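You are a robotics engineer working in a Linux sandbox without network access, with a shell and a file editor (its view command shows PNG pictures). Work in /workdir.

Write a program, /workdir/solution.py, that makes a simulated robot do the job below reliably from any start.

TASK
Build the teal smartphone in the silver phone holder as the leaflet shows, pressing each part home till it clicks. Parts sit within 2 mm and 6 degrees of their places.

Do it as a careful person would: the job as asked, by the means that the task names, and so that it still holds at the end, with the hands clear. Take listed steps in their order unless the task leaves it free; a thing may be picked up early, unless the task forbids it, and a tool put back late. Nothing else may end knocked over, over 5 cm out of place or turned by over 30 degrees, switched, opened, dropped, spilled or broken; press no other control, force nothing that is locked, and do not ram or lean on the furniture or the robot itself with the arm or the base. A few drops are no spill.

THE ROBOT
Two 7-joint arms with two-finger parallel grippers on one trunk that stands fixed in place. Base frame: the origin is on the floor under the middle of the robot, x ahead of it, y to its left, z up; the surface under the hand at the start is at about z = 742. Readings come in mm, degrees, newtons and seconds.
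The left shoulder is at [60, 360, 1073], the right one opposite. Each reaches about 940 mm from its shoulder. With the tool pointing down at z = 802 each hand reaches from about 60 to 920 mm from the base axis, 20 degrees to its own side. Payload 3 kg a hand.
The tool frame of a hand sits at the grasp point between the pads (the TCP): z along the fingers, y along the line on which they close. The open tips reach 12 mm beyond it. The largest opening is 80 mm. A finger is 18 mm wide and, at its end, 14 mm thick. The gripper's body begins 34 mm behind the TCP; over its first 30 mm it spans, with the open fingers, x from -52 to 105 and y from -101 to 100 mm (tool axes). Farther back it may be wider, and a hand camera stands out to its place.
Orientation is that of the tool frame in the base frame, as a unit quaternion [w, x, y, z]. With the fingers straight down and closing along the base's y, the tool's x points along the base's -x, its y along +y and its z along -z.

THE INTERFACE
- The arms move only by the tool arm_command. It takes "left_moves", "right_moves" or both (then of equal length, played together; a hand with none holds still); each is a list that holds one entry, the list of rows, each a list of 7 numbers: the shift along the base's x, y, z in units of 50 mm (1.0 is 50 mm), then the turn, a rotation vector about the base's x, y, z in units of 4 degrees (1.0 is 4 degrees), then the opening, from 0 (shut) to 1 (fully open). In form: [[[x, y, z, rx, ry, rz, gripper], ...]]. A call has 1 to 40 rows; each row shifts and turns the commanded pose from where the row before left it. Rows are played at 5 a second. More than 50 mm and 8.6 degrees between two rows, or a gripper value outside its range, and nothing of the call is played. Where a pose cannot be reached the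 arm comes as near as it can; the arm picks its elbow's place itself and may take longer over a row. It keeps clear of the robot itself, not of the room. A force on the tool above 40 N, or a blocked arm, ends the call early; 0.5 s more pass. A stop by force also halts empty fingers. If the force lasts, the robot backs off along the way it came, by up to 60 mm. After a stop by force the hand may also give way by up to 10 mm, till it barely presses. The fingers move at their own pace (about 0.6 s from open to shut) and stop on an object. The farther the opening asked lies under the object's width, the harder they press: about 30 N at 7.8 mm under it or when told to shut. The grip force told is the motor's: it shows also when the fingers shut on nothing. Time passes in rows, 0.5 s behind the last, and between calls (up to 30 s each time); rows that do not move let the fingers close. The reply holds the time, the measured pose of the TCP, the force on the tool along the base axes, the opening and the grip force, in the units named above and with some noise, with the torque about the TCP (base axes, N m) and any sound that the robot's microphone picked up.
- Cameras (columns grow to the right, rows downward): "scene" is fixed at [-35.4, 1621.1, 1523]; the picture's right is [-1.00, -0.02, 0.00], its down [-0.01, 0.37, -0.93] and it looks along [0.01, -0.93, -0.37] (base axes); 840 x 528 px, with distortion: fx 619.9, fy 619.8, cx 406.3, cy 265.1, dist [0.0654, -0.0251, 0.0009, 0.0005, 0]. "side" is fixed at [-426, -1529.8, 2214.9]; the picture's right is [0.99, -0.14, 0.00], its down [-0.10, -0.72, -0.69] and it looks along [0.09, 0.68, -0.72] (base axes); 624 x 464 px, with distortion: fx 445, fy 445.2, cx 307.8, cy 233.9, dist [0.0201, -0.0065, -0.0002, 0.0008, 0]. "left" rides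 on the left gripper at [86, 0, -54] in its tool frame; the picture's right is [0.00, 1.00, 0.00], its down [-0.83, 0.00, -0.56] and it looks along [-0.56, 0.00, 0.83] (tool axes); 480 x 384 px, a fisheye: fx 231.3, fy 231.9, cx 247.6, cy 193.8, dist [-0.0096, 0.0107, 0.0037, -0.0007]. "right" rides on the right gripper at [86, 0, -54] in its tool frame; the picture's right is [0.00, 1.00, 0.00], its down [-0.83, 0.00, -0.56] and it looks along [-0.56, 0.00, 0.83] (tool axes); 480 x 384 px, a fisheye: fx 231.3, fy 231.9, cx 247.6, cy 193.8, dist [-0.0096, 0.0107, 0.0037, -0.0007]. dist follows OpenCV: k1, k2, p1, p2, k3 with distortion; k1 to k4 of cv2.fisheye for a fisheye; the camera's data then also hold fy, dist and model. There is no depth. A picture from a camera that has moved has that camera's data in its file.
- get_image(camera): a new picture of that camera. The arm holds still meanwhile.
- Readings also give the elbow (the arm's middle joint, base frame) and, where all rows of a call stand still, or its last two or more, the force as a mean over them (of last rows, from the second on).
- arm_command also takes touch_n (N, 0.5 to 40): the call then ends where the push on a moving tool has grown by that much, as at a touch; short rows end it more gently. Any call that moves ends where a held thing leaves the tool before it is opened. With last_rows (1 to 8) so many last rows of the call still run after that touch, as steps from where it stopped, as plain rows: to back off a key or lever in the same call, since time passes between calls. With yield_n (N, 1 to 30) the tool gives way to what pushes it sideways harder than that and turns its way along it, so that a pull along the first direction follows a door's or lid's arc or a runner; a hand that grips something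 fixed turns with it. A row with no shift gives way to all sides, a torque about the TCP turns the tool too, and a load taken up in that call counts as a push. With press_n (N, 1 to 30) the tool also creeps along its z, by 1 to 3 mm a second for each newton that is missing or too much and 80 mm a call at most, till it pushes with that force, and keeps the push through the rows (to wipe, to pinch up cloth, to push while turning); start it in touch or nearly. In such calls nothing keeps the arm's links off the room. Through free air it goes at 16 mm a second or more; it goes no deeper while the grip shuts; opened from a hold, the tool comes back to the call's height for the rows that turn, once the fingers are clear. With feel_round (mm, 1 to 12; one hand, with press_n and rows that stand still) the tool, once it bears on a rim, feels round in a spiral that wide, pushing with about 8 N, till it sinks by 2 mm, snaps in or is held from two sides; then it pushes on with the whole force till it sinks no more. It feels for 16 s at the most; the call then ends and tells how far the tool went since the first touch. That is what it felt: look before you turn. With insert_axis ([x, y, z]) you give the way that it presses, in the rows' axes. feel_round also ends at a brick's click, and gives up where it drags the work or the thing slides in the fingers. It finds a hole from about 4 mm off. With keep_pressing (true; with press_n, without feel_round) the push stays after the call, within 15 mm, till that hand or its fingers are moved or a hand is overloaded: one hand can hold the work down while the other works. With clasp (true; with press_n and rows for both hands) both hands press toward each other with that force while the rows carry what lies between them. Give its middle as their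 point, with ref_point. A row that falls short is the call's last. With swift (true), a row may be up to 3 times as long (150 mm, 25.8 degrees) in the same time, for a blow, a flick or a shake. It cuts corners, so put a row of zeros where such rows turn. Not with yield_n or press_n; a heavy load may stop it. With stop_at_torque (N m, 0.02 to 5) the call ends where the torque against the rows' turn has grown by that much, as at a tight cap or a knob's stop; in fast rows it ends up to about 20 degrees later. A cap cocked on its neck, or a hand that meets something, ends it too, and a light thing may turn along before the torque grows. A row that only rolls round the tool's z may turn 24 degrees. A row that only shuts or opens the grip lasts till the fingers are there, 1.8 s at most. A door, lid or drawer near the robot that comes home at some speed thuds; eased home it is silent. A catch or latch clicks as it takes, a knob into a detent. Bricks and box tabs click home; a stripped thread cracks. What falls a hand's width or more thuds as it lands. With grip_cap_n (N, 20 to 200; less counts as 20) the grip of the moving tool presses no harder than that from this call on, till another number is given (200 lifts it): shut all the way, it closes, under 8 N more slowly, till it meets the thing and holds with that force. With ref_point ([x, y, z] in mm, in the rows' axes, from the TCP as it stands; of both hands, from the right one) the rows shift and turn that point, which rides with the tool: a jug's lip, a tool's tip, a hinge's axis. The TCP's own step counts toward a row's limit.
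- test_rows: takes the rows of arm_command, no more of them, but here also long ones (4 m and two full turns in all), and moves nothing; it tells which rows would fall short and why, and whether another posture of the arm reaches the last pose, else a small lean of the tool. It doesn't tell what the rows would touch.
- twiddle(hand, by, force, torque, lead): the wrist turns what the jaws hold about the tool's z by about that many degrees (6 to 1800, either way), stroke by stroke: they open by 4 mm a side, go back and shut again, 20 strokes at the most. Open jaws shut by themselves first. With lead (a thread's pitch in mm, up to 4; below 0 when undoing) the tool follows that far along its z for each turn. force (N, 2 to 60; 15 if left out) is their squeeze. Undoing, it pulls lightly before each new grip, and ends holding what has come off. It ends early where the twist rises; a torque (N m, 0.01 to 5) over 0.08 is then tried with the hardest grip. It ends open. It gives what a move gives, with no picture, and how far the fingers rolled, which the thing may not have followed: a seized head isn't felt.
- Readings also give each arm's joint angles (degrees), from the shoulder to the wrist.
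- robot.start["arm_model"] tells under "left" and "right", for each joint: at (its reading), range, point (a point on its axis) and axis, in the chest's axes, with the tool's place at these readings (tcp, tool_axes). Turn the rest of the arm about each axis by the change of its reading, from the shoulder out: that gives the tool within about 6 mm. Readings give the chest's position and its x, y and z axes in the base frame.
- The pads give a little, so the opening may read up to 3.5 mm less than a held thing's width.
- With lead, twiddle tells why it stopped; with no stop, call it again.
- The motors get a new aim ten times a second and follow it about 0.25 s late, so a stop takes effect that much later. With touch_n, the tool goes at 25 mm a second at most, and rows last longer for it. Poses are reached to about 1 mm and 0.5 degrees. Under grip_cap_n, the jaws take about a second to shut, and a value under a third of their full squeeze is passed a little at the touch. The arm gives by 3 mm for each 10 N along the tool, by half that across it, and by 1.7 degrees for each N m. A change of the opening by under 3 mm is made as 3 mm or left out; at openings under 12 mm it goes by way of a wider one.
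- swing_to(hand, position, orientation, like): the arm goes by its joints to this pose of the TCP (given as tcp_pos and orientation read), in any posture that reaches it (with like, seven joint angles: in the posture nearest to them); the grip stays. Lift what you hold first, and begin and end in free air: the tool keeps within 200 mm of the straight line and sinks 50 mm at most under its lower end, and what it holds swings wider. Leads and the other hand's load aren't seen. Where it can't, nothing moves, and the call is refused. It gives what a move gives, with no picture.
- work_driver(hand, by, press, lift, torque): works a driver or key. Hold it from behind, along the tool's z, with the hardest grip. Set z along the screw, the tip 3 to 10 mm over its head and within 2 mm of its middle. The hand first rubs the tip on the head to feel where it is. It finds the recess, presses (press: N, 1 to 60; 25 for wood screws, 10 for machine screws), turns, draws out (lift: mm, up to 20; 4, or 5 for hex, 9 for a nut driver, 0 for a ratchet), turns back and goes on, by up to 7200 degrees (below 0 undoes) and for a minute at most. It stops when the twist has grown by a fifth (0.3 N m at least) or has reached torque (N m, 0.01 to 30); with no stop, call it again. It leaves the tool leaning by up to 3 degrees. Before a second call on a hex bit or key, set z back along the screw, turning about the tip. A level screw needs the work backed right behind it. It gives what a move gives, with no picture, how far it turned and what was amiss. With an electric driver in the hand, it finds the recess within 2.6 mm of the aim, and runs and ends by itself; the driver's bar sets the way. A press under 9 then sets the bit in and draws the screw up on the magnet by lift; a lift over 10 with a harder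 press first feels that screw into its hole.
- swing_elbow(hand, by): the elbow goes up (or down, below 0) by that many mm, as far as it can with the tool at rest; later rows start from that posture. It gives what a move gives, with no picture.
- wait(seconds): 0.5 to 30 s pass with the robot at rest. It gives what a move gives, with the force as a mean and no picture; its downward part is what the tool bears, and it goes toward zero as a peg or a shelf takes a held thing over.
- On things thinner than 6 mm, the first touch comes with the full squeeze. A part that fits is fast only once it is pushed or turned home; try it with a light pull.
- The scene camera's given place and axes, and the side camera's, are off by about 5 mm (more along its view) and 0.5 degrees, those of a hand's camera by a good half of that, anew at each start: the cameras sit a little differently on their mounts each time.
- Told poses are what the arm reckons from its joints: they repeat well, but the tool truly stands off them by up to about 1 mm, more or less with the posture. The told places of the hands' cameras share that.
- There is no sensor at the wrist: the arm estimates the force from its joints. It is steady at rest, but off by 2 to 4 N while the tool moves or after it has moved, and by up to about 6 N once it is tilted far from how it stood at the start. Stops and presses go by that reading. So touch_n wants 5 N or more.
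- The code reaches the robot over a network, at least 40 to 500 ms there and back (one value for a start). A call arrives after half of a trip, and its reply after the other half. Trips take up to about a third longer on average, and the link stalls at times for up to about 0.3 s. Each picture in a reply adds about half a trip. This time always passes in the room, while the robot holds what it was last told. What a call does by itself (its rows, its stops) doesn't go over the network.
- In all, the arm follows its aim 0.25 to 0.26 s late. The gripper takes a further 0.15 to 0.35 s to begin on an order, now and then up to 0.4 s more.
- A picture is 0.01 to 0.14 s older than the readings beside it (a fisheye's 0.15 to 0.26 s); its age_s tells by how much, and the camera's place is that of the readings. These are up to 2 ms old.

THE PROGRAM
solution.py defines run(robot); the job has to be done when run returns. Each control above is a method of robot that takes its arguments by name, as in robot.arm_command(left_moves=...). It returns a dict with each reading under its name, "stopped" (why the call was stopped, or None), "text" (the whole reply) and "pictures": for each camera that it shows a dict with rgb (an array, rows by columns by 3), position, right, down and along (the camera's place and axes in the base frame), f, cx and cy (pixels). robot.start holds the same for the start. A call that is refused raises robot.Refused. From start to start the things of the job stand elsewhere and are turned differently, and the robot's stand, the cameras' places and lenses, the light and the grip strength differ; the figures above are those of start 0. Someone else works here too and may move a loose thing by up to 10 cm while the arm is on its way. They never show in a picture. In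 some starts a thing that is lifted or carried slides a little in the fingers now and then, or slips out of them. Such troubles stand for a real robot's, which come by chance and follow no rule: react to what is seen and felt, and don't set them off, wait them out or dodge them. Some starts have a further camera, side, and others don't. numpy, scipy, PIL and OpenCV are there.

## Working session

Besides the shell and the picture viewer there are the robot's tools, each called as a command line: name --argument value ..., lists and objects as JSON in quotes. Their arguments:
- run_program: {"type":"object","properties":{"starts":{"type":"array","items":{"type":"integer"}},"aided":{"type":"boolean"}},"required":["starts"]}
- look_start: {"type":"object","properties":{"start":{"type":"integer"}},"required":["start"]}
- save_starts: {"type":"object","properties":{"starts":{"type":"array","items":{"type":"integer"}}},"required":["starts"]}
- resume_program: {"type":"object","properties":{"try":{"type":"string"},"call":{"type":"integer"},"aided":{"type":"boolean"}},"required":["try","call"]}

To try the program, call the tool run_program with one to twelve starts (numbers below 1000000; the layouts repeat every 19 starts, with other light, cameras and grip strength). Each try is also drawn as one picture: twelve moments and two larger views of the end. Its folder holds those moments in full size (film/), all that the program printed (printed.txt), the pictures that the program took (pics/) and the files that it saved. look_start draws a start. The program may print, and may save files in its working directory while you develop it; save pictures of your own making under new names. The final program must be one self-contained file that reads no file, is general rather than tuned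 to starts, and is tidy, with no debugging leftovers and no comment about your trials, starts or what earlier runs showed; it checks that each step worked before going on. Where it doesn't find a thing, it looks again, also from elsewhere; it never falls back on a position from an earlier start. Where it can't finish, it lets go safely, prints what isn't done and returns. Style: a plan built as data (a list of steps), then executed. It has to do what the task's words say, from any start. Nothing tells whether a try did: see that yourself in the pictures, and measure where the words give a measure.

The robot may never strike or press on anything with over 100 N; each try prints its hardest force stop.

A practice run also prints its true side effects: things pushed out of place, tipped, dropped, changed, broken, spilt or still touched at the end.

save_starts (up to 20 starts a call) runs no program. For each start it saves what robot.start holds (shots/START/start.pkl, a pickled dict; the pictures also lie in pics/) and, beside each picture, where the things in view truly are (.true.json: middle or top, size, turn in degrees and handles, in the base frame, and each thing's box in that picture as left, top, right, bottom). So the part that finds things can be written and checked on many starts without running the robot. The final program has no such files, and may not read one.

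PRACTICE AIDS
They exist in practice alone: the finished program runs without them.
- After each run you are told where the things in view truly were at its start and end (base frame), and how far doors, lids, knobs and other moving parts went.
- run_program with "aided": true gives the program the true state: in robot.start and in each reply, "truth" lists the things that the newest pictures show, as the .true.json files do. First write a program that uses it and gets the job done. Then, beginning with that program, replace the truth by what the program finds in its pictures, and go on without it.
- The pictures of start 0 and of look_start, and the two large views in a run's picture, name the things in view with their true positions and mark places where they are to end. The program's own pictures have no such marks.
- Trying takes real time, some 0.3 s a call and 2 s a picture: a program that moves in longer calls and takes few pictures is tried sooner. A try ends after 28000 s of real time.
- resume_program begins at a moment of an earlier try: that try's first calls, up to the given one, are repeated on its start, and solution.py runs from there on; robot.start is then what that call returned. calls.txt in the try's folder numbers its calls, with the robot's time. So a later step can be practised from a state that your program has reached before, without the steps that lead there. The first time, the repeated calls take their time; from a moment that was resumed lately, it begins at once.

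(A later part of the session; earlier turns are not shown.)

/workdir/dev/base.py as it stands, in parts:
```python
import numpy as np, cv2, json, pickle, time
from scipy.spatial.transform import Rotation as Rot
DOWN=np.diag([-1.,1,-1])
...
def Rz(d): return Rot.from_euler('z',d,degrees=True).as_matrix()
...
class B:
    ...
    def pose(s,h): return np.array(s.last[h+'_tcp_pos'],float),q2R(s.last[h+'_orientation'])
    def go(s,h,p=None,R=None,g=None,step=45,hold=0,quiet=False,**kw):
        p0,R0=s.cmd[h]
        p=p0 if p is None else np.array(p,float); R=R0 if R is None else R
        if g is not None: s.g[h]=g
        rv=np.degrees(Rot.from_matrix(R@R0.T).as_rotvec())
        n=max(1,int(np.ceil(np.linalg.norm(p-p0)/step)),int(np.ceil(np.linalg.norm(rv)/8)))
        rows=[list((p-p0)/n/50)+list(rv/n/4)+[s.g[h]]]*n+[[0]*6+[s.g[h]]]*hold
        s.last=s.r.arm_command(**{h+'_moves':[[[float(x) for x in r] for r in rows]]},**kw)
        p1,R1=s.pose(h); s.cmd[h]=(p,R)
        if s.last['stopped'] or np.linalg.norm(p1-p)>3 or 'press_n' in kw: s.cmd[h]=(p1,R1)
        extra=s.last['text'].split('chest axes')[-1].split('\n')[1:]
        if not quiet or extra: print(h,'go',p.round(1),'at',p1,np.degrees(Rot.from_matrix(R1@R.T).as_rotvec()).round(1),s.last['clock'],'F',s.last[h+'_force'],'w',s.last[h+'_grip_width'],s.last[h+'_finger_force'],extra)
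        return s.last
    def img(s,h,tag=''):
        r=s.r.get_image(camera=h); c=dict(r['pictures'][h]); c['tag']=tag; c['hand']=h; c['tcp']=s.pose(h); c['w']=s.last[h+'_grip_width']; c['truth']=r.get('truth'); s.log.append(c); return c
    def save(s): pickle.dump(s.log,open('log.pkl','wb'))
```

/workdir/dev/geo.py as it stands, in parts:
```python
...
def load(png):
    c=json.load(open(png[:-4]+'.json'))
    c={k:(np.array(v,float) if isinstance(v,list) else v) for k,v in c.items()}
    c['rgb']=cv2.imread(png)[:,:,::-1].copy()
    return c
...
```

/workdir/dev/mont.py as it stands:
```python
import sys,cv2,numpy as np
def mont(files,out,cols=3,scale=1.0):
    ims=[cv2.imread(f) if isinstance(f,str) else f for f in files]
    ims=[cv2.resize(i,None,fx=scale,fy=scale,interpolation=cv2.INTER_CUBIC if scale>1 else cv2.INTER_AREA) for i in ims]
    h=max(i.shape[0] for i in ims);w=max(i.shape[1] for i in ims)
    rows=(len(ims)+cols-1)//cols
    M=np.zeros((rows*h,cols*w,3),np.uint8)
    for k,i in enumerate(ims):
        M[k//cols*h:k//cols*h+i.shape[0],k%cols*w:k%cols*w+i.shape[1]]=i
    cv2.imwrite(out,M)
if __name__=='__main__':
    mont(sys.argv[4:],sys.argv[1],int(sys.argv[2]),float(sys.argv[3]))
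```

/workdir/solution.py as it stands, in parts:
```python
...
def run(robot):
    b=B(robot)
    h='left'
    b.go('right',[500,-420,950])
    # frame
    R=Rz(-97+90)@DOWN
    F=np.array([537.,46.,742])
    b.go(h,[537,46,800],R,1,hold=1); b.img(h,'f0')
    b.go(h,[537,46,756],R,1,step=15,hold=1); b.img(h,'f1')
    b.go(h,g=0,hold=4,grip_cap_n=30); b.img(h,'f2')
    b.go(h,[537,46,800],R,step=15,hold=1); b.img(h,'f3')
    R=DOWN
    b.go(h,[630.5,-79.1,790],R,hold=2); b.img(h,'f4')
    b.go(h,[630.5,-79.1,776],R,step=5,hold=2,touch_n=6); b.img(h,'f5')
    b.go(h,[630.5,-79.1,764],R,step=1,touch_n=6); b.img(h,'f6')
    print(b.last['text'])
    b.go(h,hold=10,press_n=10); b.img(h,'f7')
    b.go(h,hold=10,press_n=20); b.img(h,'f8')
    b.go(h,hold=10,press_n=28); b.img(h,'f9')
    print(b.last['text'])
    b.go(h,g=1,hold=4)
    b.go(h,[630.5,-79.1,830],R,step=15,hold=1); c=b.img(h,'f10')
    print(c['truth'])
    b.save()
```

```bash
cd /workdir; cut -c1-700 runs/007_start0/printed.txt | head -70; cd dev; cat > lg.py <<'E'
import sys,pickle,cv2,numpy as np
from mont import mont
L=pickle.load(open(sys.argv[1]+'/log.pkl','rb'))
sel=sys.argv[4].split(',') if len(sys.argv)>4 else None
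ims=[]
for c in L:
    if sel and c['tag'] not in sel: continue
    im=((c['rgb'][:,:,::-1]/255.)**.7*280).clip(0,255).astype(np.uint8).copy(); cv2.putText(im,c['tag'],(5,18),0,.6,(0,0,255),2); ims.append(im)
mont(ims,'/workdir/v/a.png',int(sys.argv[2]),float(sys.argv[3]))
E
python lg.py ../runs/007_start0 3 1 f1,f2,f3,f4,f6,f7,f8,f9,f10
```

```text
right go [ 500. -420.  950.] at [ 499.3 -419.8  950. ] [ 0.1 -0.1  0.1] 1.5 F [2.3, 0.0, -1.0] w 79.9 0.0 []
left go [537.  46. 800.] at [536.5  45.8 800.5] [0.  0.1 0. ] 4.0 F [0.6, -0.3, -3.3] w 79.9 0.1 []
left go [537.  46. 756.] at [536.9  45.7 756.5] [0.  0.1 0. ] 6.0 F [2.2, 0.4, -1.5] w 79.9 0.0 []
left go [537.  46. 756.] at [536.9  45.6 755.5] [0.  0.1 0. ] 8.6 F [2.6, 0.8, -1.3] w 59.0 30.1 []
left go [537.  46. 800.] at [536.8  46.  800.3] [0.  0.1 0. ] 10.5 F [1.0, -0.1, -2.3] w 59.0 30.3 []
left go [630.5 -79.1 790. ] at [629.8 -79.9 790.4] [-0.1  0.   0.2] 12.9 F [1.5, 0.0, -3.4] w 59.0 29.6 []
left go [630.5 -79.1 776. ] at [630.5 -80.2 776.4] [-0.1  0.   0.2] 15.0 F [1.0, -2.0, -1.6] w 59.0 29.7 []
left go [630.5 -79.1 764. ] at [630.2 -79.9 770.5] [ 0.  -0.2  0.1] 17.9 F [-0.2, -0.5, -0.6] w 59.0 29.8 ["stopped in row 9 (left hand): the force on the tool changed by as much as was asked; the commanded pose now lies on the row's line, as far along as the tool got"]
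clock: 17.9
left_tcp_pos: [630.2, -79.9, 770.5]
left_orientation: [0.002, -0.001, 1.0, 0.0]
left_force: [-0.2, -0.5, -0.6]
left_torque: [0.09, 0.11, -0.01]
left_grip_width: 59.0
left_finger_force: 29.8
left_joint angles: [33.4, 53.9, 5.4, 81.7, -6.3, 44.5, 41.1]
left_elbow: [309.0, 185.9, 1193.0]
right_tcp_pos: [499.9, -420.0, 950.1]
right_orientation: [0.0, 0.0, 1.0, 0.0]
right_force: [1.4, -0.2, -1.1]
right_torque: [-0.01, 0.06, -0.03]
right_grip_width: 79.9
right_finger_force: 0.1
right_joint angles: [-2.2, -6.8, -5.7, 146.5, -1.1, 40.3, -7.0]
right_elbow: [104.0, -370.1, 1397.1]
left joints allow a turn about the tool's z of: [270.0, -100.0]
chest position: [-0.0, 0.2, 1073.2]
chest axes: [[1.0, 0.0, 0.0], [0.0, 1.0, 0.0], [0.0, 0.0, 1.0]]
stopped in row 9 (left hand): the force on the tool changed by as much as was asked; the commanded pose now lies on the row's line, as far along as the tool got
left go [630.2 -79.9 770.5] at [630.3 -80.2 770.4] [-0.1 -0.1 -0.1] 21.2 F [-3.8, 1.1, 9.6] w 59.0 29.7 []
left go [630.3 -80.2 770.4] at [630.9 -80.5 767.9] [-0.1  0.1 -0. ] 24.6 F [-6.1, 4.0, 18.2] w 59.0 30.0 []
left go [630.9 -80.5 767.9] at [631.8 -80.5 765.8] [-0.  -0.1  0.1] 27.9 F [-10.9, 6.5, 27.5] w 59.0 30.0 []
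clock: 27.9
left_tcp_pos: [631.8, -80.5, 765.8]
left_orientation: [0.003, -0.001, 1.0, -0.002]
left_force: [-10.9, 6.5, 27.5]
left_mean force: [-10.2, 6.26, 26.34]
left_torque: [0.2, 0.04, 0.0]
left_grip_width: 59.0
left_finger_force: 30.0
left_joint angles: [33.4, 54.8, 5.3, 80.9, -6.3, 44.3, 41.0]
left_elbow: [311.0, 184.8, 1187.9]
right_tcp_pos: [499.1, -419.7, 950.5]
right_orientation: [0.001, 0.0, 1.0, 0.0]
right_force: [1.5, -0.2, -1.2]
right_mean force: [1.48, -0.15, -1.14]
right_torque: [-0.01, 0.08, -0.03]
right_grip_width: 79.9
right_finger_force: 0.0
right_joint angles: [-2.2, -6.8, -5.7, 146.5, -1.1, 40.3, -7.0]
right_elbow: [104.0, -370.1, 1397.1]
left joints allow a turn about the tool's z of: [270.0, -100.0]
chest position: [-0.9, 0.3, 1073.0]
chest axes: [[1.0, 0.0, 0.0008], [0.0, 1.0, -0.0002], [-0.0008, 0.0002, 1.0]]
left go [631.8 -80.5 765.8] at [631.8 -80.3 766. ] [0.1 0.1 0. ] 31.3 F [-0.6, -1.1, -1.5] w 79.9 0.1 []
left go [630.5 -79.1 830. ] at [628.5 -78.4 813.3] [-0.1  0.3  0.1] 33.3 F [2.2, 1.4, -0.9] w 79.9 0.1 []
[{'name': 'phone frame', 'centre': [630.0, -80.0, 759.0], 'size': [60.0, 140.0, 6.0], 'yaw': -90.0, 'tilt': 0, 'foot_top_z': [756.0, 762.0]}, {'name': 'main board', 'centre': [718.0, 179.0, 756.0], 'size': [53.0, 41.0, 6.0], 'yaw': -106.0, 'tilt': 0, 'foot_top_z': [753.0, 759.0]}, {'name': 'charging board', 'centre': [566.0, 235.0, 745.0], 'size': [53.0, 23.0, 6.0], 'yaw': 33.0, 'tilt': 0, 'foot_top_z': [742.0, 748.0]}, {'name': 'processor shield', 'centre': [515.0, -375.0, 744.0], 'size': [16.0, 14.0, 4.0], 'yaw': -106.0, 'tilt': 0, 'foot_top_z': [742.0, 746.0]}, {'name': 'radio shield', 'centre': [669.0, -393.0, 744.0], 'size': [13.0, 14.0, 4.0], 'yaw': -179.0, 'tilt': 0, 'foot_top_z': [74
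```

View /workdir/v/a.png

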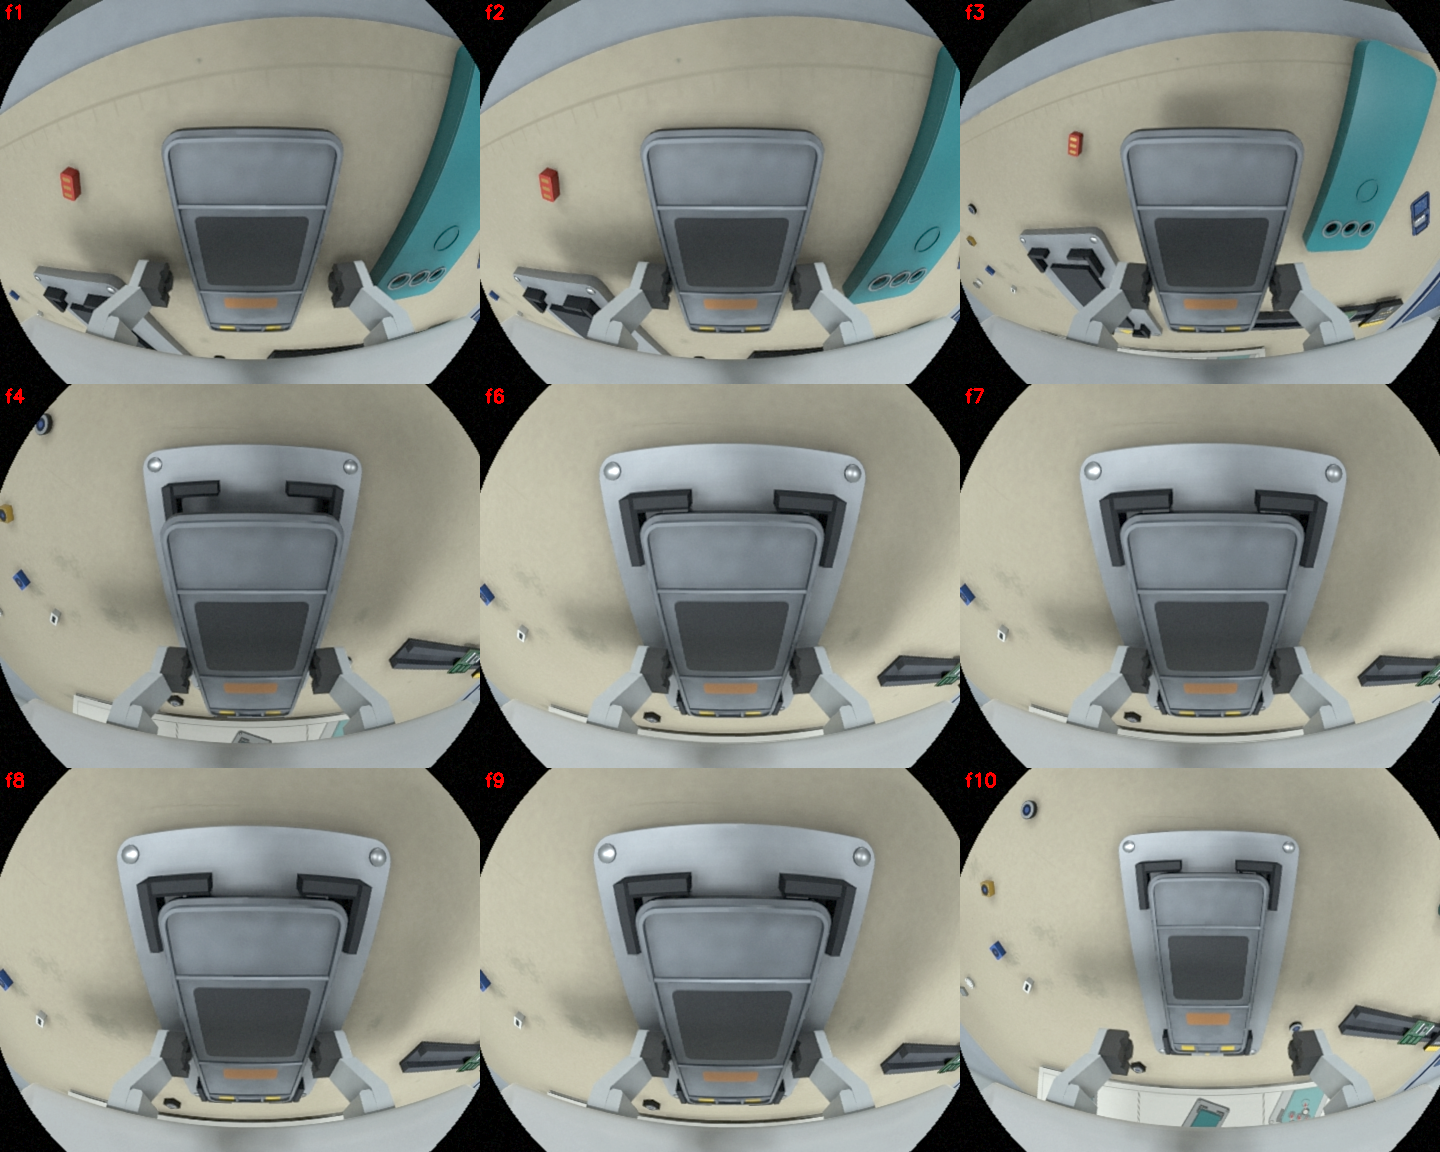

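```bash
cd /workdir; cut -c1-260 runs/007_start0/calls.txt; cd dev; python - <<'E'
s=open('base.py').read()
s=s.replace("""        extra=s.last['text'].split('chest axes')[-1].split('\\n')[1:]
""","""        extra=[l for l in s.last['text'].split('\\n') if not re.match(r'(left|right)(_(tcp_pos|orientation|force|mean force|torque|grip_width|finger_force|joint angles|elbow)| joints allow)|clock|chest',l)]
        keys=[k for k in s.last if not re.match(r'left|right|clock|chest|stopped|text|pictures|truth',k)]
        if keys: extra.append({k:s.last[k] for k in keys})
""").replace("import numpy as np,","import re, numpy as np,")
s=s.replace("    def save(s)","""    def tr(s,c,*names): print('   truth',[(t['name'],t['centre'],t['yaw'],t['tilt'],t['foot_top_z']) for t in c['truth'] if t['name'] in names])
    def save(s)""")
open('base.py','w').write(s)
E
cat > e7.py <<'E'
def run(robot):
    b=B(robot)
    h='left'; R=DOWN
    b.cmd[h]=(b.cmd[h][0],R)
    b.go(h,hold=10,press_n=10)
    b.go(h,hold=3); b.go(h,hold=3)
    b.go(h,hold=10,press_n=20)
    b.go(h,hold=3); b.go(h,hold=3)
    p=b.pose(h)[0]
    b.go(h,g=1,hold=4)
    b.go(h,hold=3)
    b.go(h,p+[0,0,50],R,step=15,hold=1)
    b.go(h,hold=3)
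    b.go(h,hold=3)
    b.go(h,b.cmd[h][0]+[0,0,20],R,step=15,hold=1)
    print(robot.test_rows(left_moves=[[[5,0,0,0,0,0,1],[3,0,0,0,0,20,1]]]))
    print(robot.test_rows(left_moves=[[[0,1,0,0,0,0,1],[0,0,0,0,0,60,1]]]))
    print(robot.test_rows(left_moves=[[[0,1,0,0,0,0,1]]]))
    print({k:v for k,v in robot.start.items() if k=='arm_model'})
E
cd ..; cat dev/base.py dev/e7.py > solution.py
```

```text
1 1.5 s arm_command
2 4.0 s arm_command
3 4.3 s get_image
4 6.0 s arm_command
5 6.2 s get_image
6 8.6 s arm_command
7 8.8 s get_image
8 10.5 s arm_command
9 10.8 s get_image
10 12.9 s arm_command
11 13.1 s get_image
12 15.0 s arm_command
13 15.3 s get_image
14 17.9 s arm_command
15 18.1 s get_image
16 21.2 s arm_command
17 21.5 s get_image
18 24.6 s arm_command
19 24.9 s get_image
20 27.9 s arm_command
21 28.2 s get_image
22 31.3 s arm_command
23 33.3 s arm_command
24 33.5 s get_image
```

resume_program --try "runs/007_start0" --call 14 --aided true

```text
start 0: the program ran to its end; ended at 42 s after 15 calls; force stops 0; side effects: none; picture: runs/008_start0/film.png
truly, at the start (base frame, mm): phone frame middle [537.0, 46.0, 745.0], turned -97.0 degrees; main board middle [718.0, 179.0, 756.0], turned -106.0 degrees; charging board middle [566.0, 235.0, 745.0], turned 33.0 degrees; processor shield middle [515.0, -375.0, 744.0], turned -106.0 degrees; radio shield middle [669.0, -393.0, 744.0], turned -179.0 degrees; earpiece middle [647.0, -242.0, 745.0], turned 136.0 degrees; main camera middle [757.0, -155.0, 745.0], turned 26.0 degrees; wide camera middle [555.0, -247.0, 745.0], turned -16.0 degrees; zoom camera middle [609.0, -263.0, 745.0], turned -68.0 degrees; loudspeaker middle [467.0, -417.0, 745.0], turned -18.0 degrees; vibration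 unit middle [531.0, -307.0, 744.0], turned -51.0 degrees; headphone port middle [477.0, -24.0, 745.0], turned 63.0 degrees; slim battery middle [743.0, 265.0, 756.0], turned -106.0 degrees; back cover middle [508.0, 150.0, 748.0], turned -100.0 degrees; lens cap middle [511.0, -189.0, 744.0], turned -142.0 degrees; lens cap middle [556.0, -383.0, 744.0], turned 98.0 degrees
truly, at the end (base frame, mm): phone frame middle [630.0, -80.0, 759.0], turned -90.0 degrees; main board middle [718.0, 179.0, 756.0], turned -106.0 degrees; charging board middle [566.0, 235.0, 745.0], turned 33.0 degrees; processor shield middle [515.0, -375.0, 744.0], turned -106.0 degrees; radio shield middle [669.0, -393.0, 744.0], turned -179.0 degrees; earpiece middle [647.0, -242.0, 745.0], turned 136.0 degrees; main camera middle [757.0, -155.0, 745.0], turned 26.0 degrees; wide camera middle [555.0, -247.0, 745.0], turned -16.0 degrees; zoom camera middle [609.0, -263.0, 745.0], turned -68.0 degrees; loudspeaker middle [467.0, -417.0, 745.0], turned -18.0 degrees; vibration unit middle [531.0, -307.0, 744.0], turned -51.0 degrees; headphone port middle [477.0, -24.0, 745.0], turned 63.0 degrees; slim battery middle [743.0, 265.0, 756.0], turned -106.0 degrees; back cover middle [508.0, 150.0, 748.0], turned -100.0 degrees; lens cap middle [511.0, -189.0, 744.0], turned -142.0 degrees; lens cap middle [556.0, -383.0, 744.0], turned 98.0 degrees
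 0, 'foot_top_z': [742.0, 749.0]}, {'name': 'loudspeaker', 'centre': [467.0, -417.0, 745.0], 'size': [17.0, 15.0, 6.0], 'yaw': -18.0, 'tilt': 0, 'foot_top_z': [742.0, 748.0]}, {'name': 'vibration unit', 'centre': [531.0, -307.0, 744.0], 'size': [8.0, 14.0, 5.0], 'yaw': -51.0, 'tilt': 0, 'foot_top_z': [742.0, 747.0]}, {'name': 'headphone port', 'centre': [477.0, -24.0, 745.0], 'size': [7.0, 13.0, 6.0], 'yaw': 63.0, 'tilt': 0, 'foot_top_z': [742.0, 748.0]}, {'name': 'slim battery', 'centre': [743.0, 265.0, 756.0], 'size': [52.0, 54.0, 6.0], 'yaw': -106.0, 'tilt': 0, 'foot_top_z': [753.0, 759.0]}, {'name': 'back cover', 'centre': [508.0, 150.0, 748.0], 'size': [60.0, 140.0, 12.0], 'yaw': -100.0, 'tilt': 0, 'foot_top_z': [742.0, 754.0]}, {'name': 'lens cap', 'centre': [511.0, -189.0, 744.0], 'size': [12.0, 12.0, 4.0], 'yaw': -142.0, 'tilt': 0, 'foot_top_z': [742.0, 746.0]}, {'name': 'lens cap', 'centre': [556.0, -383.0, 744.0], 'size': [12.0, 12.0, 4.0], 'yaw': 98.0, 'tilt': 0, 'foot_top_z': [742.0, 746.0]}], 'pictures': {}}
{'arm_model': {'left': {'at': [14.71, 11.3, 4.56, 101.14, -0.95, 67.52, 19.61], 'range': [[-164.0, 164.0], [-99.0, 99.0], [-164.0, 164.0], [6.0, 174.0], [-164.0, 164.0], [-33.0, 179.0], [-209.0, 119.0]], 'point': [[60.0, 360.0, 0.0], [60.0, 360.0, 0.0], [119.9, 344.3, 309.9], [196.2, 317.5, 293.8], [560.9, 189.5, 223.7], [560.9, 189.5, 223.7], [643.9, 160.0, 116.8]], 'axis': [[0.0, 0.0, -1.0], [0.2539, 0.9672, 0.0], [-0.1895, 0.0497, -0.9806], [0.3285, 0.9444, -0.0156], [-0.8713, 0.3093, 0.3811], [0.3345, 0.9424, -0.0003], [-0.0012, 0.0007, 1.0]], 'slides': [False, False, False, False, False, False, False], 'tcp': [644.0, 159.9, 16.8], 'tool_axes': [[-1.0, -0.0013, -0.0012], [-0.0012, 1.0, -0.0007], [0.0012, -0.0007, -1.0]]}, 'right': {'at': [4.44, -4.2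, 2.12, 129.37, 0.18, 54.79, 6.44], 'range': [[-164.0, 164.0], [-99.0, 99.0], [-164.0, 164.0], [6.0, 174.0], [-164.0, 164.0], [-33.0, 179.0], [-209.0, 119.0]], 'point': [[60.0, -360.0, 0.0], [60.0, -360.0, 0.0], [36.9, -361.8, 315.2], [118.7, -352.4, 321.2], [477.8, -311.6, 167.4], [477.8, -311.6, 167.4], [565.3, -301.7, 60.5]], 'axis': [[0.0, 0.0, 1.0], [-0.0773, 0.997, 0.0], [-0.073, -0.0057, 0.9973], [-0.1141, 0.9935, -0.0027], [0.8123, 0.0917, -0.576], [-0.1123, 0.9937, -0.0002], [0.0007, -0.0001, -1.0]], 'slides': [False, False, False, False, False, False, False], 'tcp': [565.4, -301.7, -39.5], 'tool_axes': [[-1.0, -0.0001, -0.0007], [-0.0001, 1.0, -0.0001], [0.0007, -0.0001, -1.0]]}}}
```

```bash
cd /workdir; ls runs; cut -c1-2500 runs/008*/printed.txt
```

```text
002_start0
003_start0
004_start0
005_start0
006_start0
007_start0
008_start0
left go [630.3 -79.9 770.5] at [630.4 -80.2 770.4] [-0.1 -0.2  0. ] 20.8 F [-4.0, 1.1, 9.9] w 59.0 30.4 []
left go [630.4 -80.2 770.4] at [630.3 -80.3 769.6] [0. 0. 0.] 22.4 F [-4.4, 1.7, 10.0] w 59.0 29.9 []
left go [630.4 -80.2 770.4] at [630.3 -80.4 769.5] [-0.   0.1 -0. ] 24.0 F [-1.6, -0.4, 6.6] w 59.0 30.4 []
left go [630.4 -80.2 770.4] at [630.4 -80.5 769.4] [ 0.   0.2 -0.1] 26.9 F [-8.1, 4.6, 19.5] w 59.0 30.0 []
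left go [630.4 -80.5 769.4] at [630.4 -80.5 769.4] [0. 0. 0.] 28.5 F [-8.2, 4.5, 19.5] w 59.0 30.1 []
left go [630.4 -80.5 769.4] at [630.4 -80.5 769.4] [-0.  -0.1  0. ] 30.1 F [-8.1, 4.5, 19.4] w 59.0 30.2 []
left go [630.4 -80.5 769.4] at [630.4 -80.4 769.5] [0.  0.1 0.1] 33.1 F [-0.4, 0.1, -1.1] w 79.9 0.2 []
left go [630.4 -80.5 769.4] at [630.4 -80.4 769.5] [0.  0.1 0.1] 34.7 F [-0.3, 0.1, -0.9] w 79.9 0.1 []
left go [630.4 -80.5 819.4] at [630.7 -79.9 807.9] [-0.1  0.1  0. ] 36.5 F [-0.3, -1.8, -3.0] w 79.9 0.0 []
left go [630.7 -79.9 807.9] at [630.7 -80.  807.8] [0. 0. 0.] 38.0 F [-0.4, -1.8, -3.0] w 79.9 0.0 []
left go [630.7 -79.9 807.9] at [630.7 -80.  807.8] [0. 0. 0.] 39.6 F [-0.5, -1.9, -3.1] w 79.9 0.0 []
left go [630.7 -79.9 827.9] at [630.8 -80.1 827.8] [0.5 0.  0. ] 41.0 F [-0.7, -0.6, -3.4] w 79.9 0.0 []
{'stopped': None, 'text': 'left hand would fall short: row 1, 2 (row 1: the arm is stretched; short by 144.0 mm and 0.0 degrees; no clear posture reaches the last pose from here)', 'left hand would fall short': 'row 1, 2 (row 1: the arm is stretched; short by 144.0 mm and 0.0 degrees; no clear posture reaches the last pose from here)', 'truth': [{'name': 'phone frame', 'centre': [630.0, -80.0, 759.0], 'size': [60.0, 140.0, 6.0], 'yaw': -90.0, 'tilt': 0, 'foot_top_z': [756.0, 762.0]}, {'name': 'main board', 'centre': [718.0, 179.0, 756.0], 'size': [53.0, 41.0, 6.0], 'yaw': -106.0, 'tilt': 0, 'foot_top_z': [753.0, 759.0]}, {'name': 'charging board', 'centre': [566.0, 235.0, 745.0], 'size': [53.0, 23.0, 6.0], 'yaw': 33.0, 'tilt': 0, 'foot_top_z': [742.0, 748.0]}, {'name': 'processor shield', 'centre': [515.0, -375.0, 744.0], 'size': [16.0, 14.0, 4.0], 'yaw': -106.0, 'tilt': 0, 'foot_top_z': [742.0, 746.0]}, {'name': 'radio shield', 'centre': [669.0, -393.0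, 744.0], 'size': [13.0, 14.0, 4.0], 'yaw': -179.0, 'tilt': 0, 'foot_top_z': [742.0, 746.0]}, {'name': 'earpiece', 'centre': [647.0, -242.0, 745.0], 'size': [15.0, 7.0, 6.0], 'yaw': 136.0, 'tilt': 0, 'foot_top_z': [742.0, 748.0]}, {'name': 'main camera', 'centre': [757.0, -155.0, 745.0], 'size': [13.0, 13.0, 7.0], 'yaw': 26.0, 'tilt': 0, 'foot_top_z': [742.0, 749.0]}, {'name': 'wide camera', 'centre': [555.0, -247.0, 745.0], 'size': [11.0, 11.0, 6.0], 'yaw': -16.0, 'tilt': 0, 'foot_top_z': [742.0, 748.0]}, {'name': 'zoom camera', 'centre': [609.0, -263.0, 745.0], 'size': [11.0, 14.0, 7.0], 'yaw': -68.0, 'tilt': 0, 'foot_top_z': [742.0, 749.0]}, {'name': 'loudspeaker', 'centre': [467.0, -417.0, 745.0], 'size': [17.0, 15.0, 6.0], 'yaw': -18.0, 'tilt': 0, 'foot_top_z': [742.0, 748.0]}, {'name': 'vibration unit', 'centre': [531.0, -307.0, 744.0], 'size': [8.0, 14.0, 5.0], 'yaw': -51.0, 'tilt': 0, 'foot_top_z': [742.0, 747.0]}, {'name': 'headphone port', 'centre': [477.0, -24.0, 745.0], 'size': [7.0, 13.0, 6.0], 'yaw': 63.0, 'tilt': 0, 'foot_top_z': [742.0, 748.0]}, {'name': 'slim battery', 'centre': [743.0, 265.0, 756.0], 'size': [52.0, 54.0, 6.0], 'yaw': -106.0, 'tilt': 0, 'foot_top_z': [753.0, 759.0]}, {'name': 'back cover', 'centre': [508.0, 150.0, 748.0], 'size': [60.0, 140.0, 12.0], 'yaw': -100.0, 'tilt': 0, 'foot_top_z': [742.0, 754.0]}, {'name': 'lens cap', 'centre': [511.0, -189.0, 744.0], 'size': [12.0, 12.0, 4.0], 'yaw': -142.0, 'tilt': 0, 'foot_top_z': [742.0, 746.0]}, {'name': 'lens cap', 'centre': [
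{'stopped': None, 'text': 'left hand would fall short: row 2 (row 2: joint 7 at its end (1 is at the shoulder); short by 0.0 mm and 120.0 degrees; another posture of the arm reaches the last pose)', 'left hand would fall short': 'row 2 (row 2: joint 7 at its end (1 is at the shoulder); short by 0.0 mm and 120.0 degrees; another posture of the arm reaches the last pose)', 'truth': [{'name': 'phone frame', 'centre': [630.0, -80.0, 759.0], 'size': [60.0, 140.0, 6.0], 'yaw': -90.0, 'tilt': 0, 'foot_top_z': [756.0, 762.0]}, {'name': 'main board', 'centre': [718.0, 179.0, 756.0], 'size': [53.0, 41.0, 6.0], 'yaw': -106.0, 'tilt': 0, 'foot_top_z': [753.0, 759.0]}, {'name': 'charging board', 'centre': [566.0, 235.0, 745.0], 'size': [53.0, 23.0, 6.0], 'yaw': 33.0, 'tilt': 0, 'foot_top_z': [742.0, 748.0]}, {'name': 'processor shield', 'centre': [515.0, -375.0, 744.0], 'size': [16.0, 14.0, 4.0], 'yaw': -106.0, 'tilt': 0, 'foot_top_z': [742.0, 746.0]}, {'name': 'radio shield', 'centre': [669.0, -393.0, 744.0], 'size': [13.0, 14.0, 4.0], 'yaw': -179.0, 'tilt': 0, 'foot_top_z': [742.0, 746.0]}, {'name': 'earpiece', 'centre': [647.0, -242.0, 745.0], 'size': [15.0, 7.0, 6.0], 'yaw': 136.0, 'tilt': 0, 'foot_top_z': [742.0, 748.0]}, {'name': 'main camera', 'centre': [757.0, -155.0, 745.0], 'size': [13.0, 13.0, 7.0], 'yaw': 26.0, 'tilt': 0, 'foot_top_z': [742.0, 749.0]}, {'name': 'wide camera', 'centre': [555.0, -247.0, 745.0], 'size': [11.0, 11.0, 6.0], 'yaw': -16.0, 'tilt': 0, 'foot_top_z': [742.0, 748.0]}, {'name': 'zoom camera', 'centre': [609.0, -263.0, 745.0], 'size': [11.0, 14.0, 7.0], 'yaw': -68.0, 'tilt': 0, 'foot_top_z': [742.0, 749.0]}, {'name': 'loudspeaker', 'centre': [467.0, -417.0, 745.0], 'size': [17.0, 15.0, 6.0], 'yaw': -18.0, 'tilt': 0, 'foot_top_z': [742.0, 748.0]}, {'name':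 'vibration unit', 'centre': [531.0, -307.0, 744.0], 'size': [8.0, 14.0, 5.0], 'yaw': -51.0, 'tilt': 0, 'foot_top_z': [742.0, 747.0]}, {'name': 'headphone port', 'centre': [477.0, -24.0, 745.0], 'size': [7.0, 13.0, 6.0], 'yaw': 63.0, 'tilt': 0, 'foot_top_z': [742.0, 748.0]}, {'name': 'slim battery', 'centre': [743.0, 265.0, 756.0], 'size': [52.0, 54.0, 6.0], 'yaw': -106.0, 'tilt': 0, 'foot_top_z': [753.0, 759.0]}, {'name': 'back cover', 'centre': [508.0, 150.0, 748.0], 'size': [60.0, 140.0, 12.0], 'yaw': -100.0, 'tilt': 0, 'foot_top_z': [742.0, 754.0]}, {'name': 'lens cap', 'centre': [511.0, -189.0, 744.0], 'size': [12.0, 12.0, 4.0], 'yaw': -142.0, 'tilt': 0, 'foot_top_z': [742.0, 746.0
{'stopped': None, 'text': 'every row is in reach', 'every row is in reach': '', 'truth': [{'name': 'phone frame', 'centre': [630.0, -80.0, 759.0], 'size': [60.0, 140.0, 6.0], 'yaw': -90.0, 'tilt': 0, 'foot_top_z': [756.0, 762.0]}, {'name': 'main board', 'centre': [718.0, 179.0, 756.0], 'size': [53.0, 41.0, 6.0], 'yaw': -106.0, 'tilt': 0, 'foot_top_z': [753.0, 759.0]}, {'name': 'charging board', 'centre': [566.0, 235.0, 745.0], 'size': [53.0, 23.0, 6.0], 'yaw': 33.0, 'tilt': 0, 'foot_top_z': [742.0, 748.0]}, {'name': 'processor shield', 'centre': [515.0, -375.0, 744.0], 'size': [16.0, 14.0, 4.0], 'yaw': -106.0, 'tilt': 0, 'foot_top_z': [742.0, 746.0]}, {'name': 'radio shield', 'centre': [669.0, -393.0, 744.0], 'size': [13.0, 14.0, 4.0], 'yaw': -179.0, 'tilt': 0, 'foot_top_z': [742.0, 746.0]}, {'name': 'earpiece', 'centre': [647.0, -242.0, 745.0], 'size': [15.0, 7.0, 6.0], 'yaw': 136.0, 'tilt': 0, 'foot_top_z': [742.0, 748.0]}, {'name': 'main camera', 'centre': [757.0, -155.0, 745.0], 'size': [13.0, 13.0, 7.0], 'yaw': 26.0, 'tilt': 0, 'foot_top_z': [742.0, 749.0]}, {'name': 'wide camera', 'centre':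 [555.0, -247.0, 745.0], 'size': [11.0, 11.0, 6.0], 'yaw': -16.0, 'tilt': 0, 'foot_top_z': [742.0, 748.0]}, {'name': 'zoom camera', 'centre': [609.0, -263.0, 745.0], 'size': [11.0, 14.0, 7.0], 'yaw': -68.0, 'tilt': 0, 'foot_top_z': [742.0, 749.0]}, {'name': 'loudspeaker', 'centre': [467.0, -417.0, 745.0], 'size': [17.0, 15.0, 6.0], 'yaw': -18.0, 'tilt': 0, 'foot_top_z': [742.0, 748.0]}, {'name': 'vibration unit', 'centre': [531.0, -307.0, 744.0], 'size': [8.0, 14.0, 5.0], 'yaw': -51.0, 'tilt': 0, 'foot_top_z': [742.0, 747.0]}, {'name': 'headphone port', 'centre': [477.0, -24.0, 745.0], 'size': [7.0, 13.0, 6.0], 'yaw': 63.0, 'tilt': 0, 'foot_top_z': [742.0, 748.0]}, {'name': 'slim battery', 'centre': [743.0, 265.0, 756.0], 'size': [52.0, 54.0, 6.0], 'yaw': -106.0, 'tilt': 0, 'foot_top_z': [753.0, 759.0]}, {'name': 'back cover', 'centre': [508.0, 150.0, 748.0], 'size': [60.0, 140.0, 12.0], 'yaw': -100.0, 'tilt': 0, 'foot_top_z': [742.0, 754.0]}, {'name': 'lens cap', 'centre': [511.0, -189.0, 744.0], 'size': [12.0, 12.0, 4.0], 'yaw': -142.0, 'tilt': 0, 'foot_top_z': [742.0, 746.0]}, {'name': 'lens cap', 'centre': [556.0, -383.0, 744.0], 'size': [12.0, 12.0, 4.0], 'yaw': 98.0, 'tilt': 0, 'foot_top_z': [742.0, 746.0]}], 'pictures': {}}
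{'arm_model': {'left': {'at': [14.71, 11.3, 4.56, 101.14, -0.95, 67.52, 19.61], 'range': [[-164.0, 164.0], [-99.0, 99.0], [-164.0, 164.0], [6.0, 174.0], [-164.0, 164.0], [-33.0, 179.0], [-209.0, 119.0]], 'point': [[60.0, 360.0, 0.0], [60.0, 360.0, 0.0], [119.9, 344.3, 309.9], [196.2, 317.5, 293.8], [560.9, 189.5, 223.7], [560.9, 189.5, 223.7], [643.9, 160.0, 116.8]], 'axis': [[0.0, 0.0, -1.0], [0.2539, 0.9672, 0.0], [-0.1895, 0.0497, -0.9806], [0.3285, 0.9444, -0.0156], [-0.8713, 0.3093, 0.3811], [0.3345, 0.9424, -0.0003], [-0.0012, 0.0007, 1.0]], 'slides': [False, False, False, False, False, False, False], 'tcp': [644.0, 159.9, 16.8], 'tool_axes': [[-1.0, -0.0013, -0.0012], [-0.0012, 1.0, -0.0007], [0.0012, -0.0007, -1.0]]}, 'right': {'at': [4.44, -4.2, 2.12, 129.37, 0.18, 54.79, 6.44], 'range': [[-164.0, 164.0], [-99.0, 99.0], [-164.0, 164.0], [6.0, 174.0], [-164.0, 164.0], [-33.0, 179.0], [-209.0, 119.0]], 'point': [[60.0, -360.0, 0.0], [60.0, -360.0, 0.0], [36.9, -361.8, 315.2], [118.7, -352.4, 321.2], [477.8, -311.6, 167.4], [477.8, -311.6, 167.4], [565.3, -301.7, 60.5]], 'axis': [[0.0, 0.0, 1.0], [-0.0773, 0.997, 0.0], [-0.073, -0.0057, 0.9973], [-0.1141, 0.9935, -0.0027], [0.8123, 0.0917, -0.576], [-0.1123, 0.9937, -0.0002], [0.0007, -0.0001, -1.0]], 'slides': [False, False, False, False, False, False, False], 'tcp': [565.4, -301.7, -39.5], 'tool_axes': [[-1.0, -0.0001, -0.0007], [-0.0001, 1.0, -0.0001], [0.0007, -0.0001, -1.0]]}}}
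```

```bash
cd /workdir/dev; cat > mech.py <<'E'
def PT(x,y,z,yaw):
    T=np.eye(4); T[:3,:3]=Rz(yaw); T[:3,3]=[x,y,z]; return T
def tool(T,gx,gy,tip,a):
    return (T@[gx,gy,tip+12.5,1])[:3], T[:3,:3]@Rz(a)@DOWN
def settle(b,h,p,R):
    b.go(h,p,R,hold=1,quiet=True)
    e=p-b.pose(h)[0]
    return e
def pick(b,h,T,gx,gy,tip,a,w,name):
    p,R=tool(T,gx,gy,tip,a)
    b.go(h,p+[0,0,50],R,min(1,(w+8)/80),quiet=True); b.img(h,name+'0')
    b.go(h,p+[0,0,8],R,step=20,quiet=True)
    b.go(h,p,R,step=4,hold=1)
    b.go(h,g=0,hold=3); b.img(h,name+'1')
    b.go(h,p+[0,0,50],R,step=15); b.img(h,name+'2')
def place(b,h,T,gx,gy,tip,a,w,name,full,up=7,n=16,fmax=27):
    p,R=tool(T,gx,gy,tip,a)
    b.go(h,p+[0,0,50],R,quiet=True)
    b.go(h,p+[0,0,up],R,step=15,hold=1,quiet=True); e=p+[0,0,up]-b.pose(h)[0]; e[2]=0; print(' err',e.round(1)); b.img(h,name+'3')
    for k in range(n):
        q=p+e+[0,0,up-1.5*(k+1)]
        b.go(h,q,R,quiet=True); b.cmd[h]=(q,R)
        print('  cmd %.1f'%(q[2]-p[2]),'at',(b.pose(h)[0]-p).round(1),'F',b.last[h+'_force'],'w',b.last[h+'_grip_width'])
        if b.last[h+'_force'][2]>fmax: break
    b.img(h,name+'4')
    q=b.pose(h)[0]; b.go(h,[*b.cmd[h][0][:2],q[2]+.5],R,quiet=True)
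    b.go(h,g=min(1,(w+5)/80),hold=3)
    b.go(h,p+[0,0,50],R,step=15); c=b.img(h,name+'5'); b.tr(c,full)
PH=PT(630.3,-80,756,-90)
def seat(x,y,z): return PH@PT(x,y,z,0)
E
cat > e8.py <<'E'
def run(robot):
    b=B(robot); h='left'
    b.cmd[h]=(b.cmd[h][0],DOWN)
    b.go(h,[600,100,830],DOWN,grip_cap_n=200)
    pick(b,h,PT(566.8,236.2,742,32.8),0,-4.3,3,-90,7.5,'chg')
    place(b,h,seat(0,-54.7,3.2),0,-4.3,3,90-180+0 if 0 else -90,7.5,'chg','charging board')
    b.save()
E
python - <<'E'
s=open('/workdir/dev/e8.py').read()
s=s.replace("0,-4.3,3,-90,7.5,'chg')","0,-4.3,3,-90,7.5,'chg')").replace("90-180+0 if 0 else -90","-90")
s=s.replace("    b.save()","""    b.go(h,[600,50,830],Rz(-90)@DOWN,quiet=True)
    pick(b,h,PT(718.4,179.2,753,-106.2),0,-10,3,90,10,'main')
    place(b,h,seat(0,36,3.2),0,-10,3,90,10,'main','main board')
    b.save()""")
open('/workdir/dev/e8.py','w').write(s)
E
cd ..; cat dev/base.py dev/mech.py dev/e8.py > solution.py
```

```text
(no output)
```

resume_program --try "runs/007_start0" --call 23 --aided true

```text
start 0: the program ran to its end; ended at 107 s after 64 calls; force stops 0; side effects: none; picture: runs/009_start0/film.png
truly, at the start (base frame, mm): phone frame middle [537.0, 46.0, 745.0], turned -97.0 degrees; main board middle [718.0, 179.0, 756.0], turned -106.0 degrees; charging board middle [566.0, 235.0, 745.0], turned 33.0 degrees; processor shield middle [515.0, -375.0, 744.0], turned -106.0 degrees; radio shield middle [669.0, -393.0, 744.0], turned -179.0 degrees; earpiece middle [647.0, -242.0, 745.0], turned 136.0 degrees; main camera middle [757.0, -155.0, 745.0], turned 26.0 degrees; wide camera middle [555.0, -247.0, 745.0], turned -16.0 degrees; zoom camera middle [609.0, -263.0, 745.0], turned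 -68.0 degrees; loudspeaker middle [467.0, -417.0, 745.0], turned -18.0 degrees; vibration unit middle [531.0, -307.0, 744.0], turned -51.0 degrees; headphone port middle [477.0, -24.0, 745.0], turned 63.0 degrees; slim battery middle [743.0, 265.0, 756.0], turned -106.0 degrees; back cover middle [508.0, 150.0, 748.0], turned -100.0 degrees; lens cap middle [511.0, -189.0, 744.0], turned -142.0 degrees; lens cap middle [556.0, -383.0, 744.0], turned 98.0 degrees
truly, at the end (base frame, mm): phone frame middle [630.0, -79.0, 759.0], turned -90.0 degrees; main board middle [666.0, -79.0, 762.0], turned -90.0 degrees; charging board middle [575.0, -79.0, 762.0], turned -91.0 degrees; processor shield middle [515.0, -375.0, 744.0], turned -106.0 degrees; radio shield middle [669.0, -393.0, 744.0], turned -179.0 degrees; earpiece middle [647.0, -242.0, 745.0], turned 136.0 degrees; main camera middle [757.0, -155.0, 745.0], turned 26.0 degrees; wide camera middle [555.0, -247.0, 745.0], turned -16.0 degrees; zoom camera middle [609.0, -263.0, 745.0], turned -68.0 degrees; loudspeaker middle [467.0, -417.0, 745.0], turned -18.0 degrees; vibration unit middle [531.0, -307.0, 744.0], turned -51.0 degrees; headphone port middle [477.0, -24.0, 745.0], turned 63.0 degrees; slim battery middle [743.0, 265.0, 756.0], turned -106.0 degrees; back cover middle [508.0, 150.0, 748.0], turned -100.0 degrees; lens cap middle [511.0, -189.0, 744.0], turned -142.0 degrees; lens cap middle [556.0, -383.0, 744.0], turned 98.0 degrees
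9, 6.9] w 6.8
  cmd -5.0 at [ 0.4 -0.5  1.2] F [1.6, 1.1, 10.6] w 6.8
  cmd -6.5 at [ 0.6 -0.5  1.2] F [1.0, 1.7, 12.3] w 6.8
  cmd -8.0 at [ 0.7 -0.6  1. ] F [0.3, 2.4, 14.2] w 6.8
left go [571.7 -80.6 765.2] at [572.2 -80.3 774.9] [-0.2 -0.6 -0.2] 61.4 F [-0.9, 3.8, 17.2] w 6.8 29.9 ['heard: snap', {'heard': 'snap'}]
  cmd -9.5 at [ 0.9 -0.3  0.2] F [-0.9, 3.8, 17.2] w 6.8
  cmd -11.0 at [ 1.  -0.3  0.2] F [-2.1, 6.2, 19.8] w 6.8
  cmd -12.5 at [ 1.1 -0.3 -0.3] F [-2.9, 6.9, 22.9] w 6.8
  cmd -14.0 at [ 1.1 -0.4 -0.3] F [-4.1, 7.9, 25.8] w 6.8
  cmd -15.5 at [ 1.1 -0.4 -0.5] F [-4.8, 8.8, 28.0] w 6.8
left go [571.7 -80.6 774.7] at [571.7 -80.3 775.7] [-0.2 -0.5 -0.3] 68.5 F [2.8, 0.6, -2.1] w 13.0 0.1 []
left go [571.3 -80.  824.7] at [571.4 -79.3 824.8] [-0.2 -0.3 -0.2] 70.0 F [1.7, 1.2, -3.7] w 13.0 0.0 []
   truth [('charging board', [575.0, -80.0, 762.0], -90.0, 0, [759.0, 765.0])]
left go [708.8 182.  768.5] at [708.9 182.6 769.2] [ 0.1  0.2 -0. ] 79.4 F [1.4, -1.1, 1.1] w 18.0 0.0 []
left go [708.8 182.  768.5] at [708.9 182.6 769.3] [ 0.1  0.2 -0. ] 81.4 F [1.5, -1.1, 1.1] w 9.0 30.4 []
left go [708.8 182.  818.5] at [708.2 182.7 819.4] [ 0.1  0.2 -0. ] 83.3 F [0.1, 0.4, -3.5] w 9.0 30.2 []
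 err [-0.3 -0.5  0. ]
  cmd 5.5 at [-0.2  0.2  6.1] F [0.5, 0.1, -1.5] w 9.0
  cmd 4.0 at [-0.2  0.3  5.2] F [0.6, 0.3, -1.2] w 9.0
  cmd 2.5 at [ 0. -0.  3.] F [0.9, -0.3, 0.1] w 9.0
  cmd 1.0 at [ 0.2 -0.1  2.6] F [0.7, 0.0, 1.6] w 9.0
  cmd -0.5 at [ 0.3 -0.2  2.5] F [0.3, 0.5, 3.9] w 9.0
  cmd -2.0 at [ 0.5 -0.3  2.6] F [1.1, 1.3, 6.9] w 9.0
  cmd -3.5 at [ 0.5 -0.6  2.5] F [0.3, 1.7, 8.6] w 9.0
  cmd -5.0 at [ 0.5 -0.8  2.1] F [-0.8, 1.5, 12.1] w 9.0
  cmd -6.5 at [ 0.4 -1.1  1.6] F [-1.4, 2.2, 13.3] w 9.0
left go [656.  -80.5 766.7] at [656.5 -80.6 775.7] [0.1 0.2 0.2] 97.2 F [-2.9, 3.2, 15.6] w 9.0 30.2 ['heard: snap', {'heard': 'snap'}]
  cmd -8.0 at [ 0.2 -0.6  1. ] F [-2.9, 3.2, 15.6] w 9.0
  cmd -9.5 at [ 0.3 -0.8  0.9] F [-6.4, 6.2, 19.4] w 9.0
  cmd -11.0 at [ 0.3 -1.   0.8] F [-6.5, 4.7, 20.5] w 9.0
  cmd -12.5 at [ 0.5 -1.1  0. ] F [-4.9, 4.9, 21.7] w 9.0
  cmd -14.0 at [ 0.6 -1.1 -0.2] F [-6.3, 5.9, 23.5] w 9.0
  cmd -15.5 at [ 0.6 -1.2 -0.3] F [-7.9, 7.1, 27.1] w 9.0
left go [656.  -80.5 774.9] at [656.  -80.3 774.9] [0.2 0.3 0.1] 105.3 F [1.5, 0.5, 0.3] w 14.8 0.1 []
left go [656.3 -80.  824.7] at [656.2 -80.2 825. ] [0.2 0.3 0.1] 106.8 F [2.6, 0.3, -2.3] w 14.8 0.1 []
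   truth [('main board', [666.0, -79.0, 762.0], -90.0, 0, [759.0, 765.0])]
```

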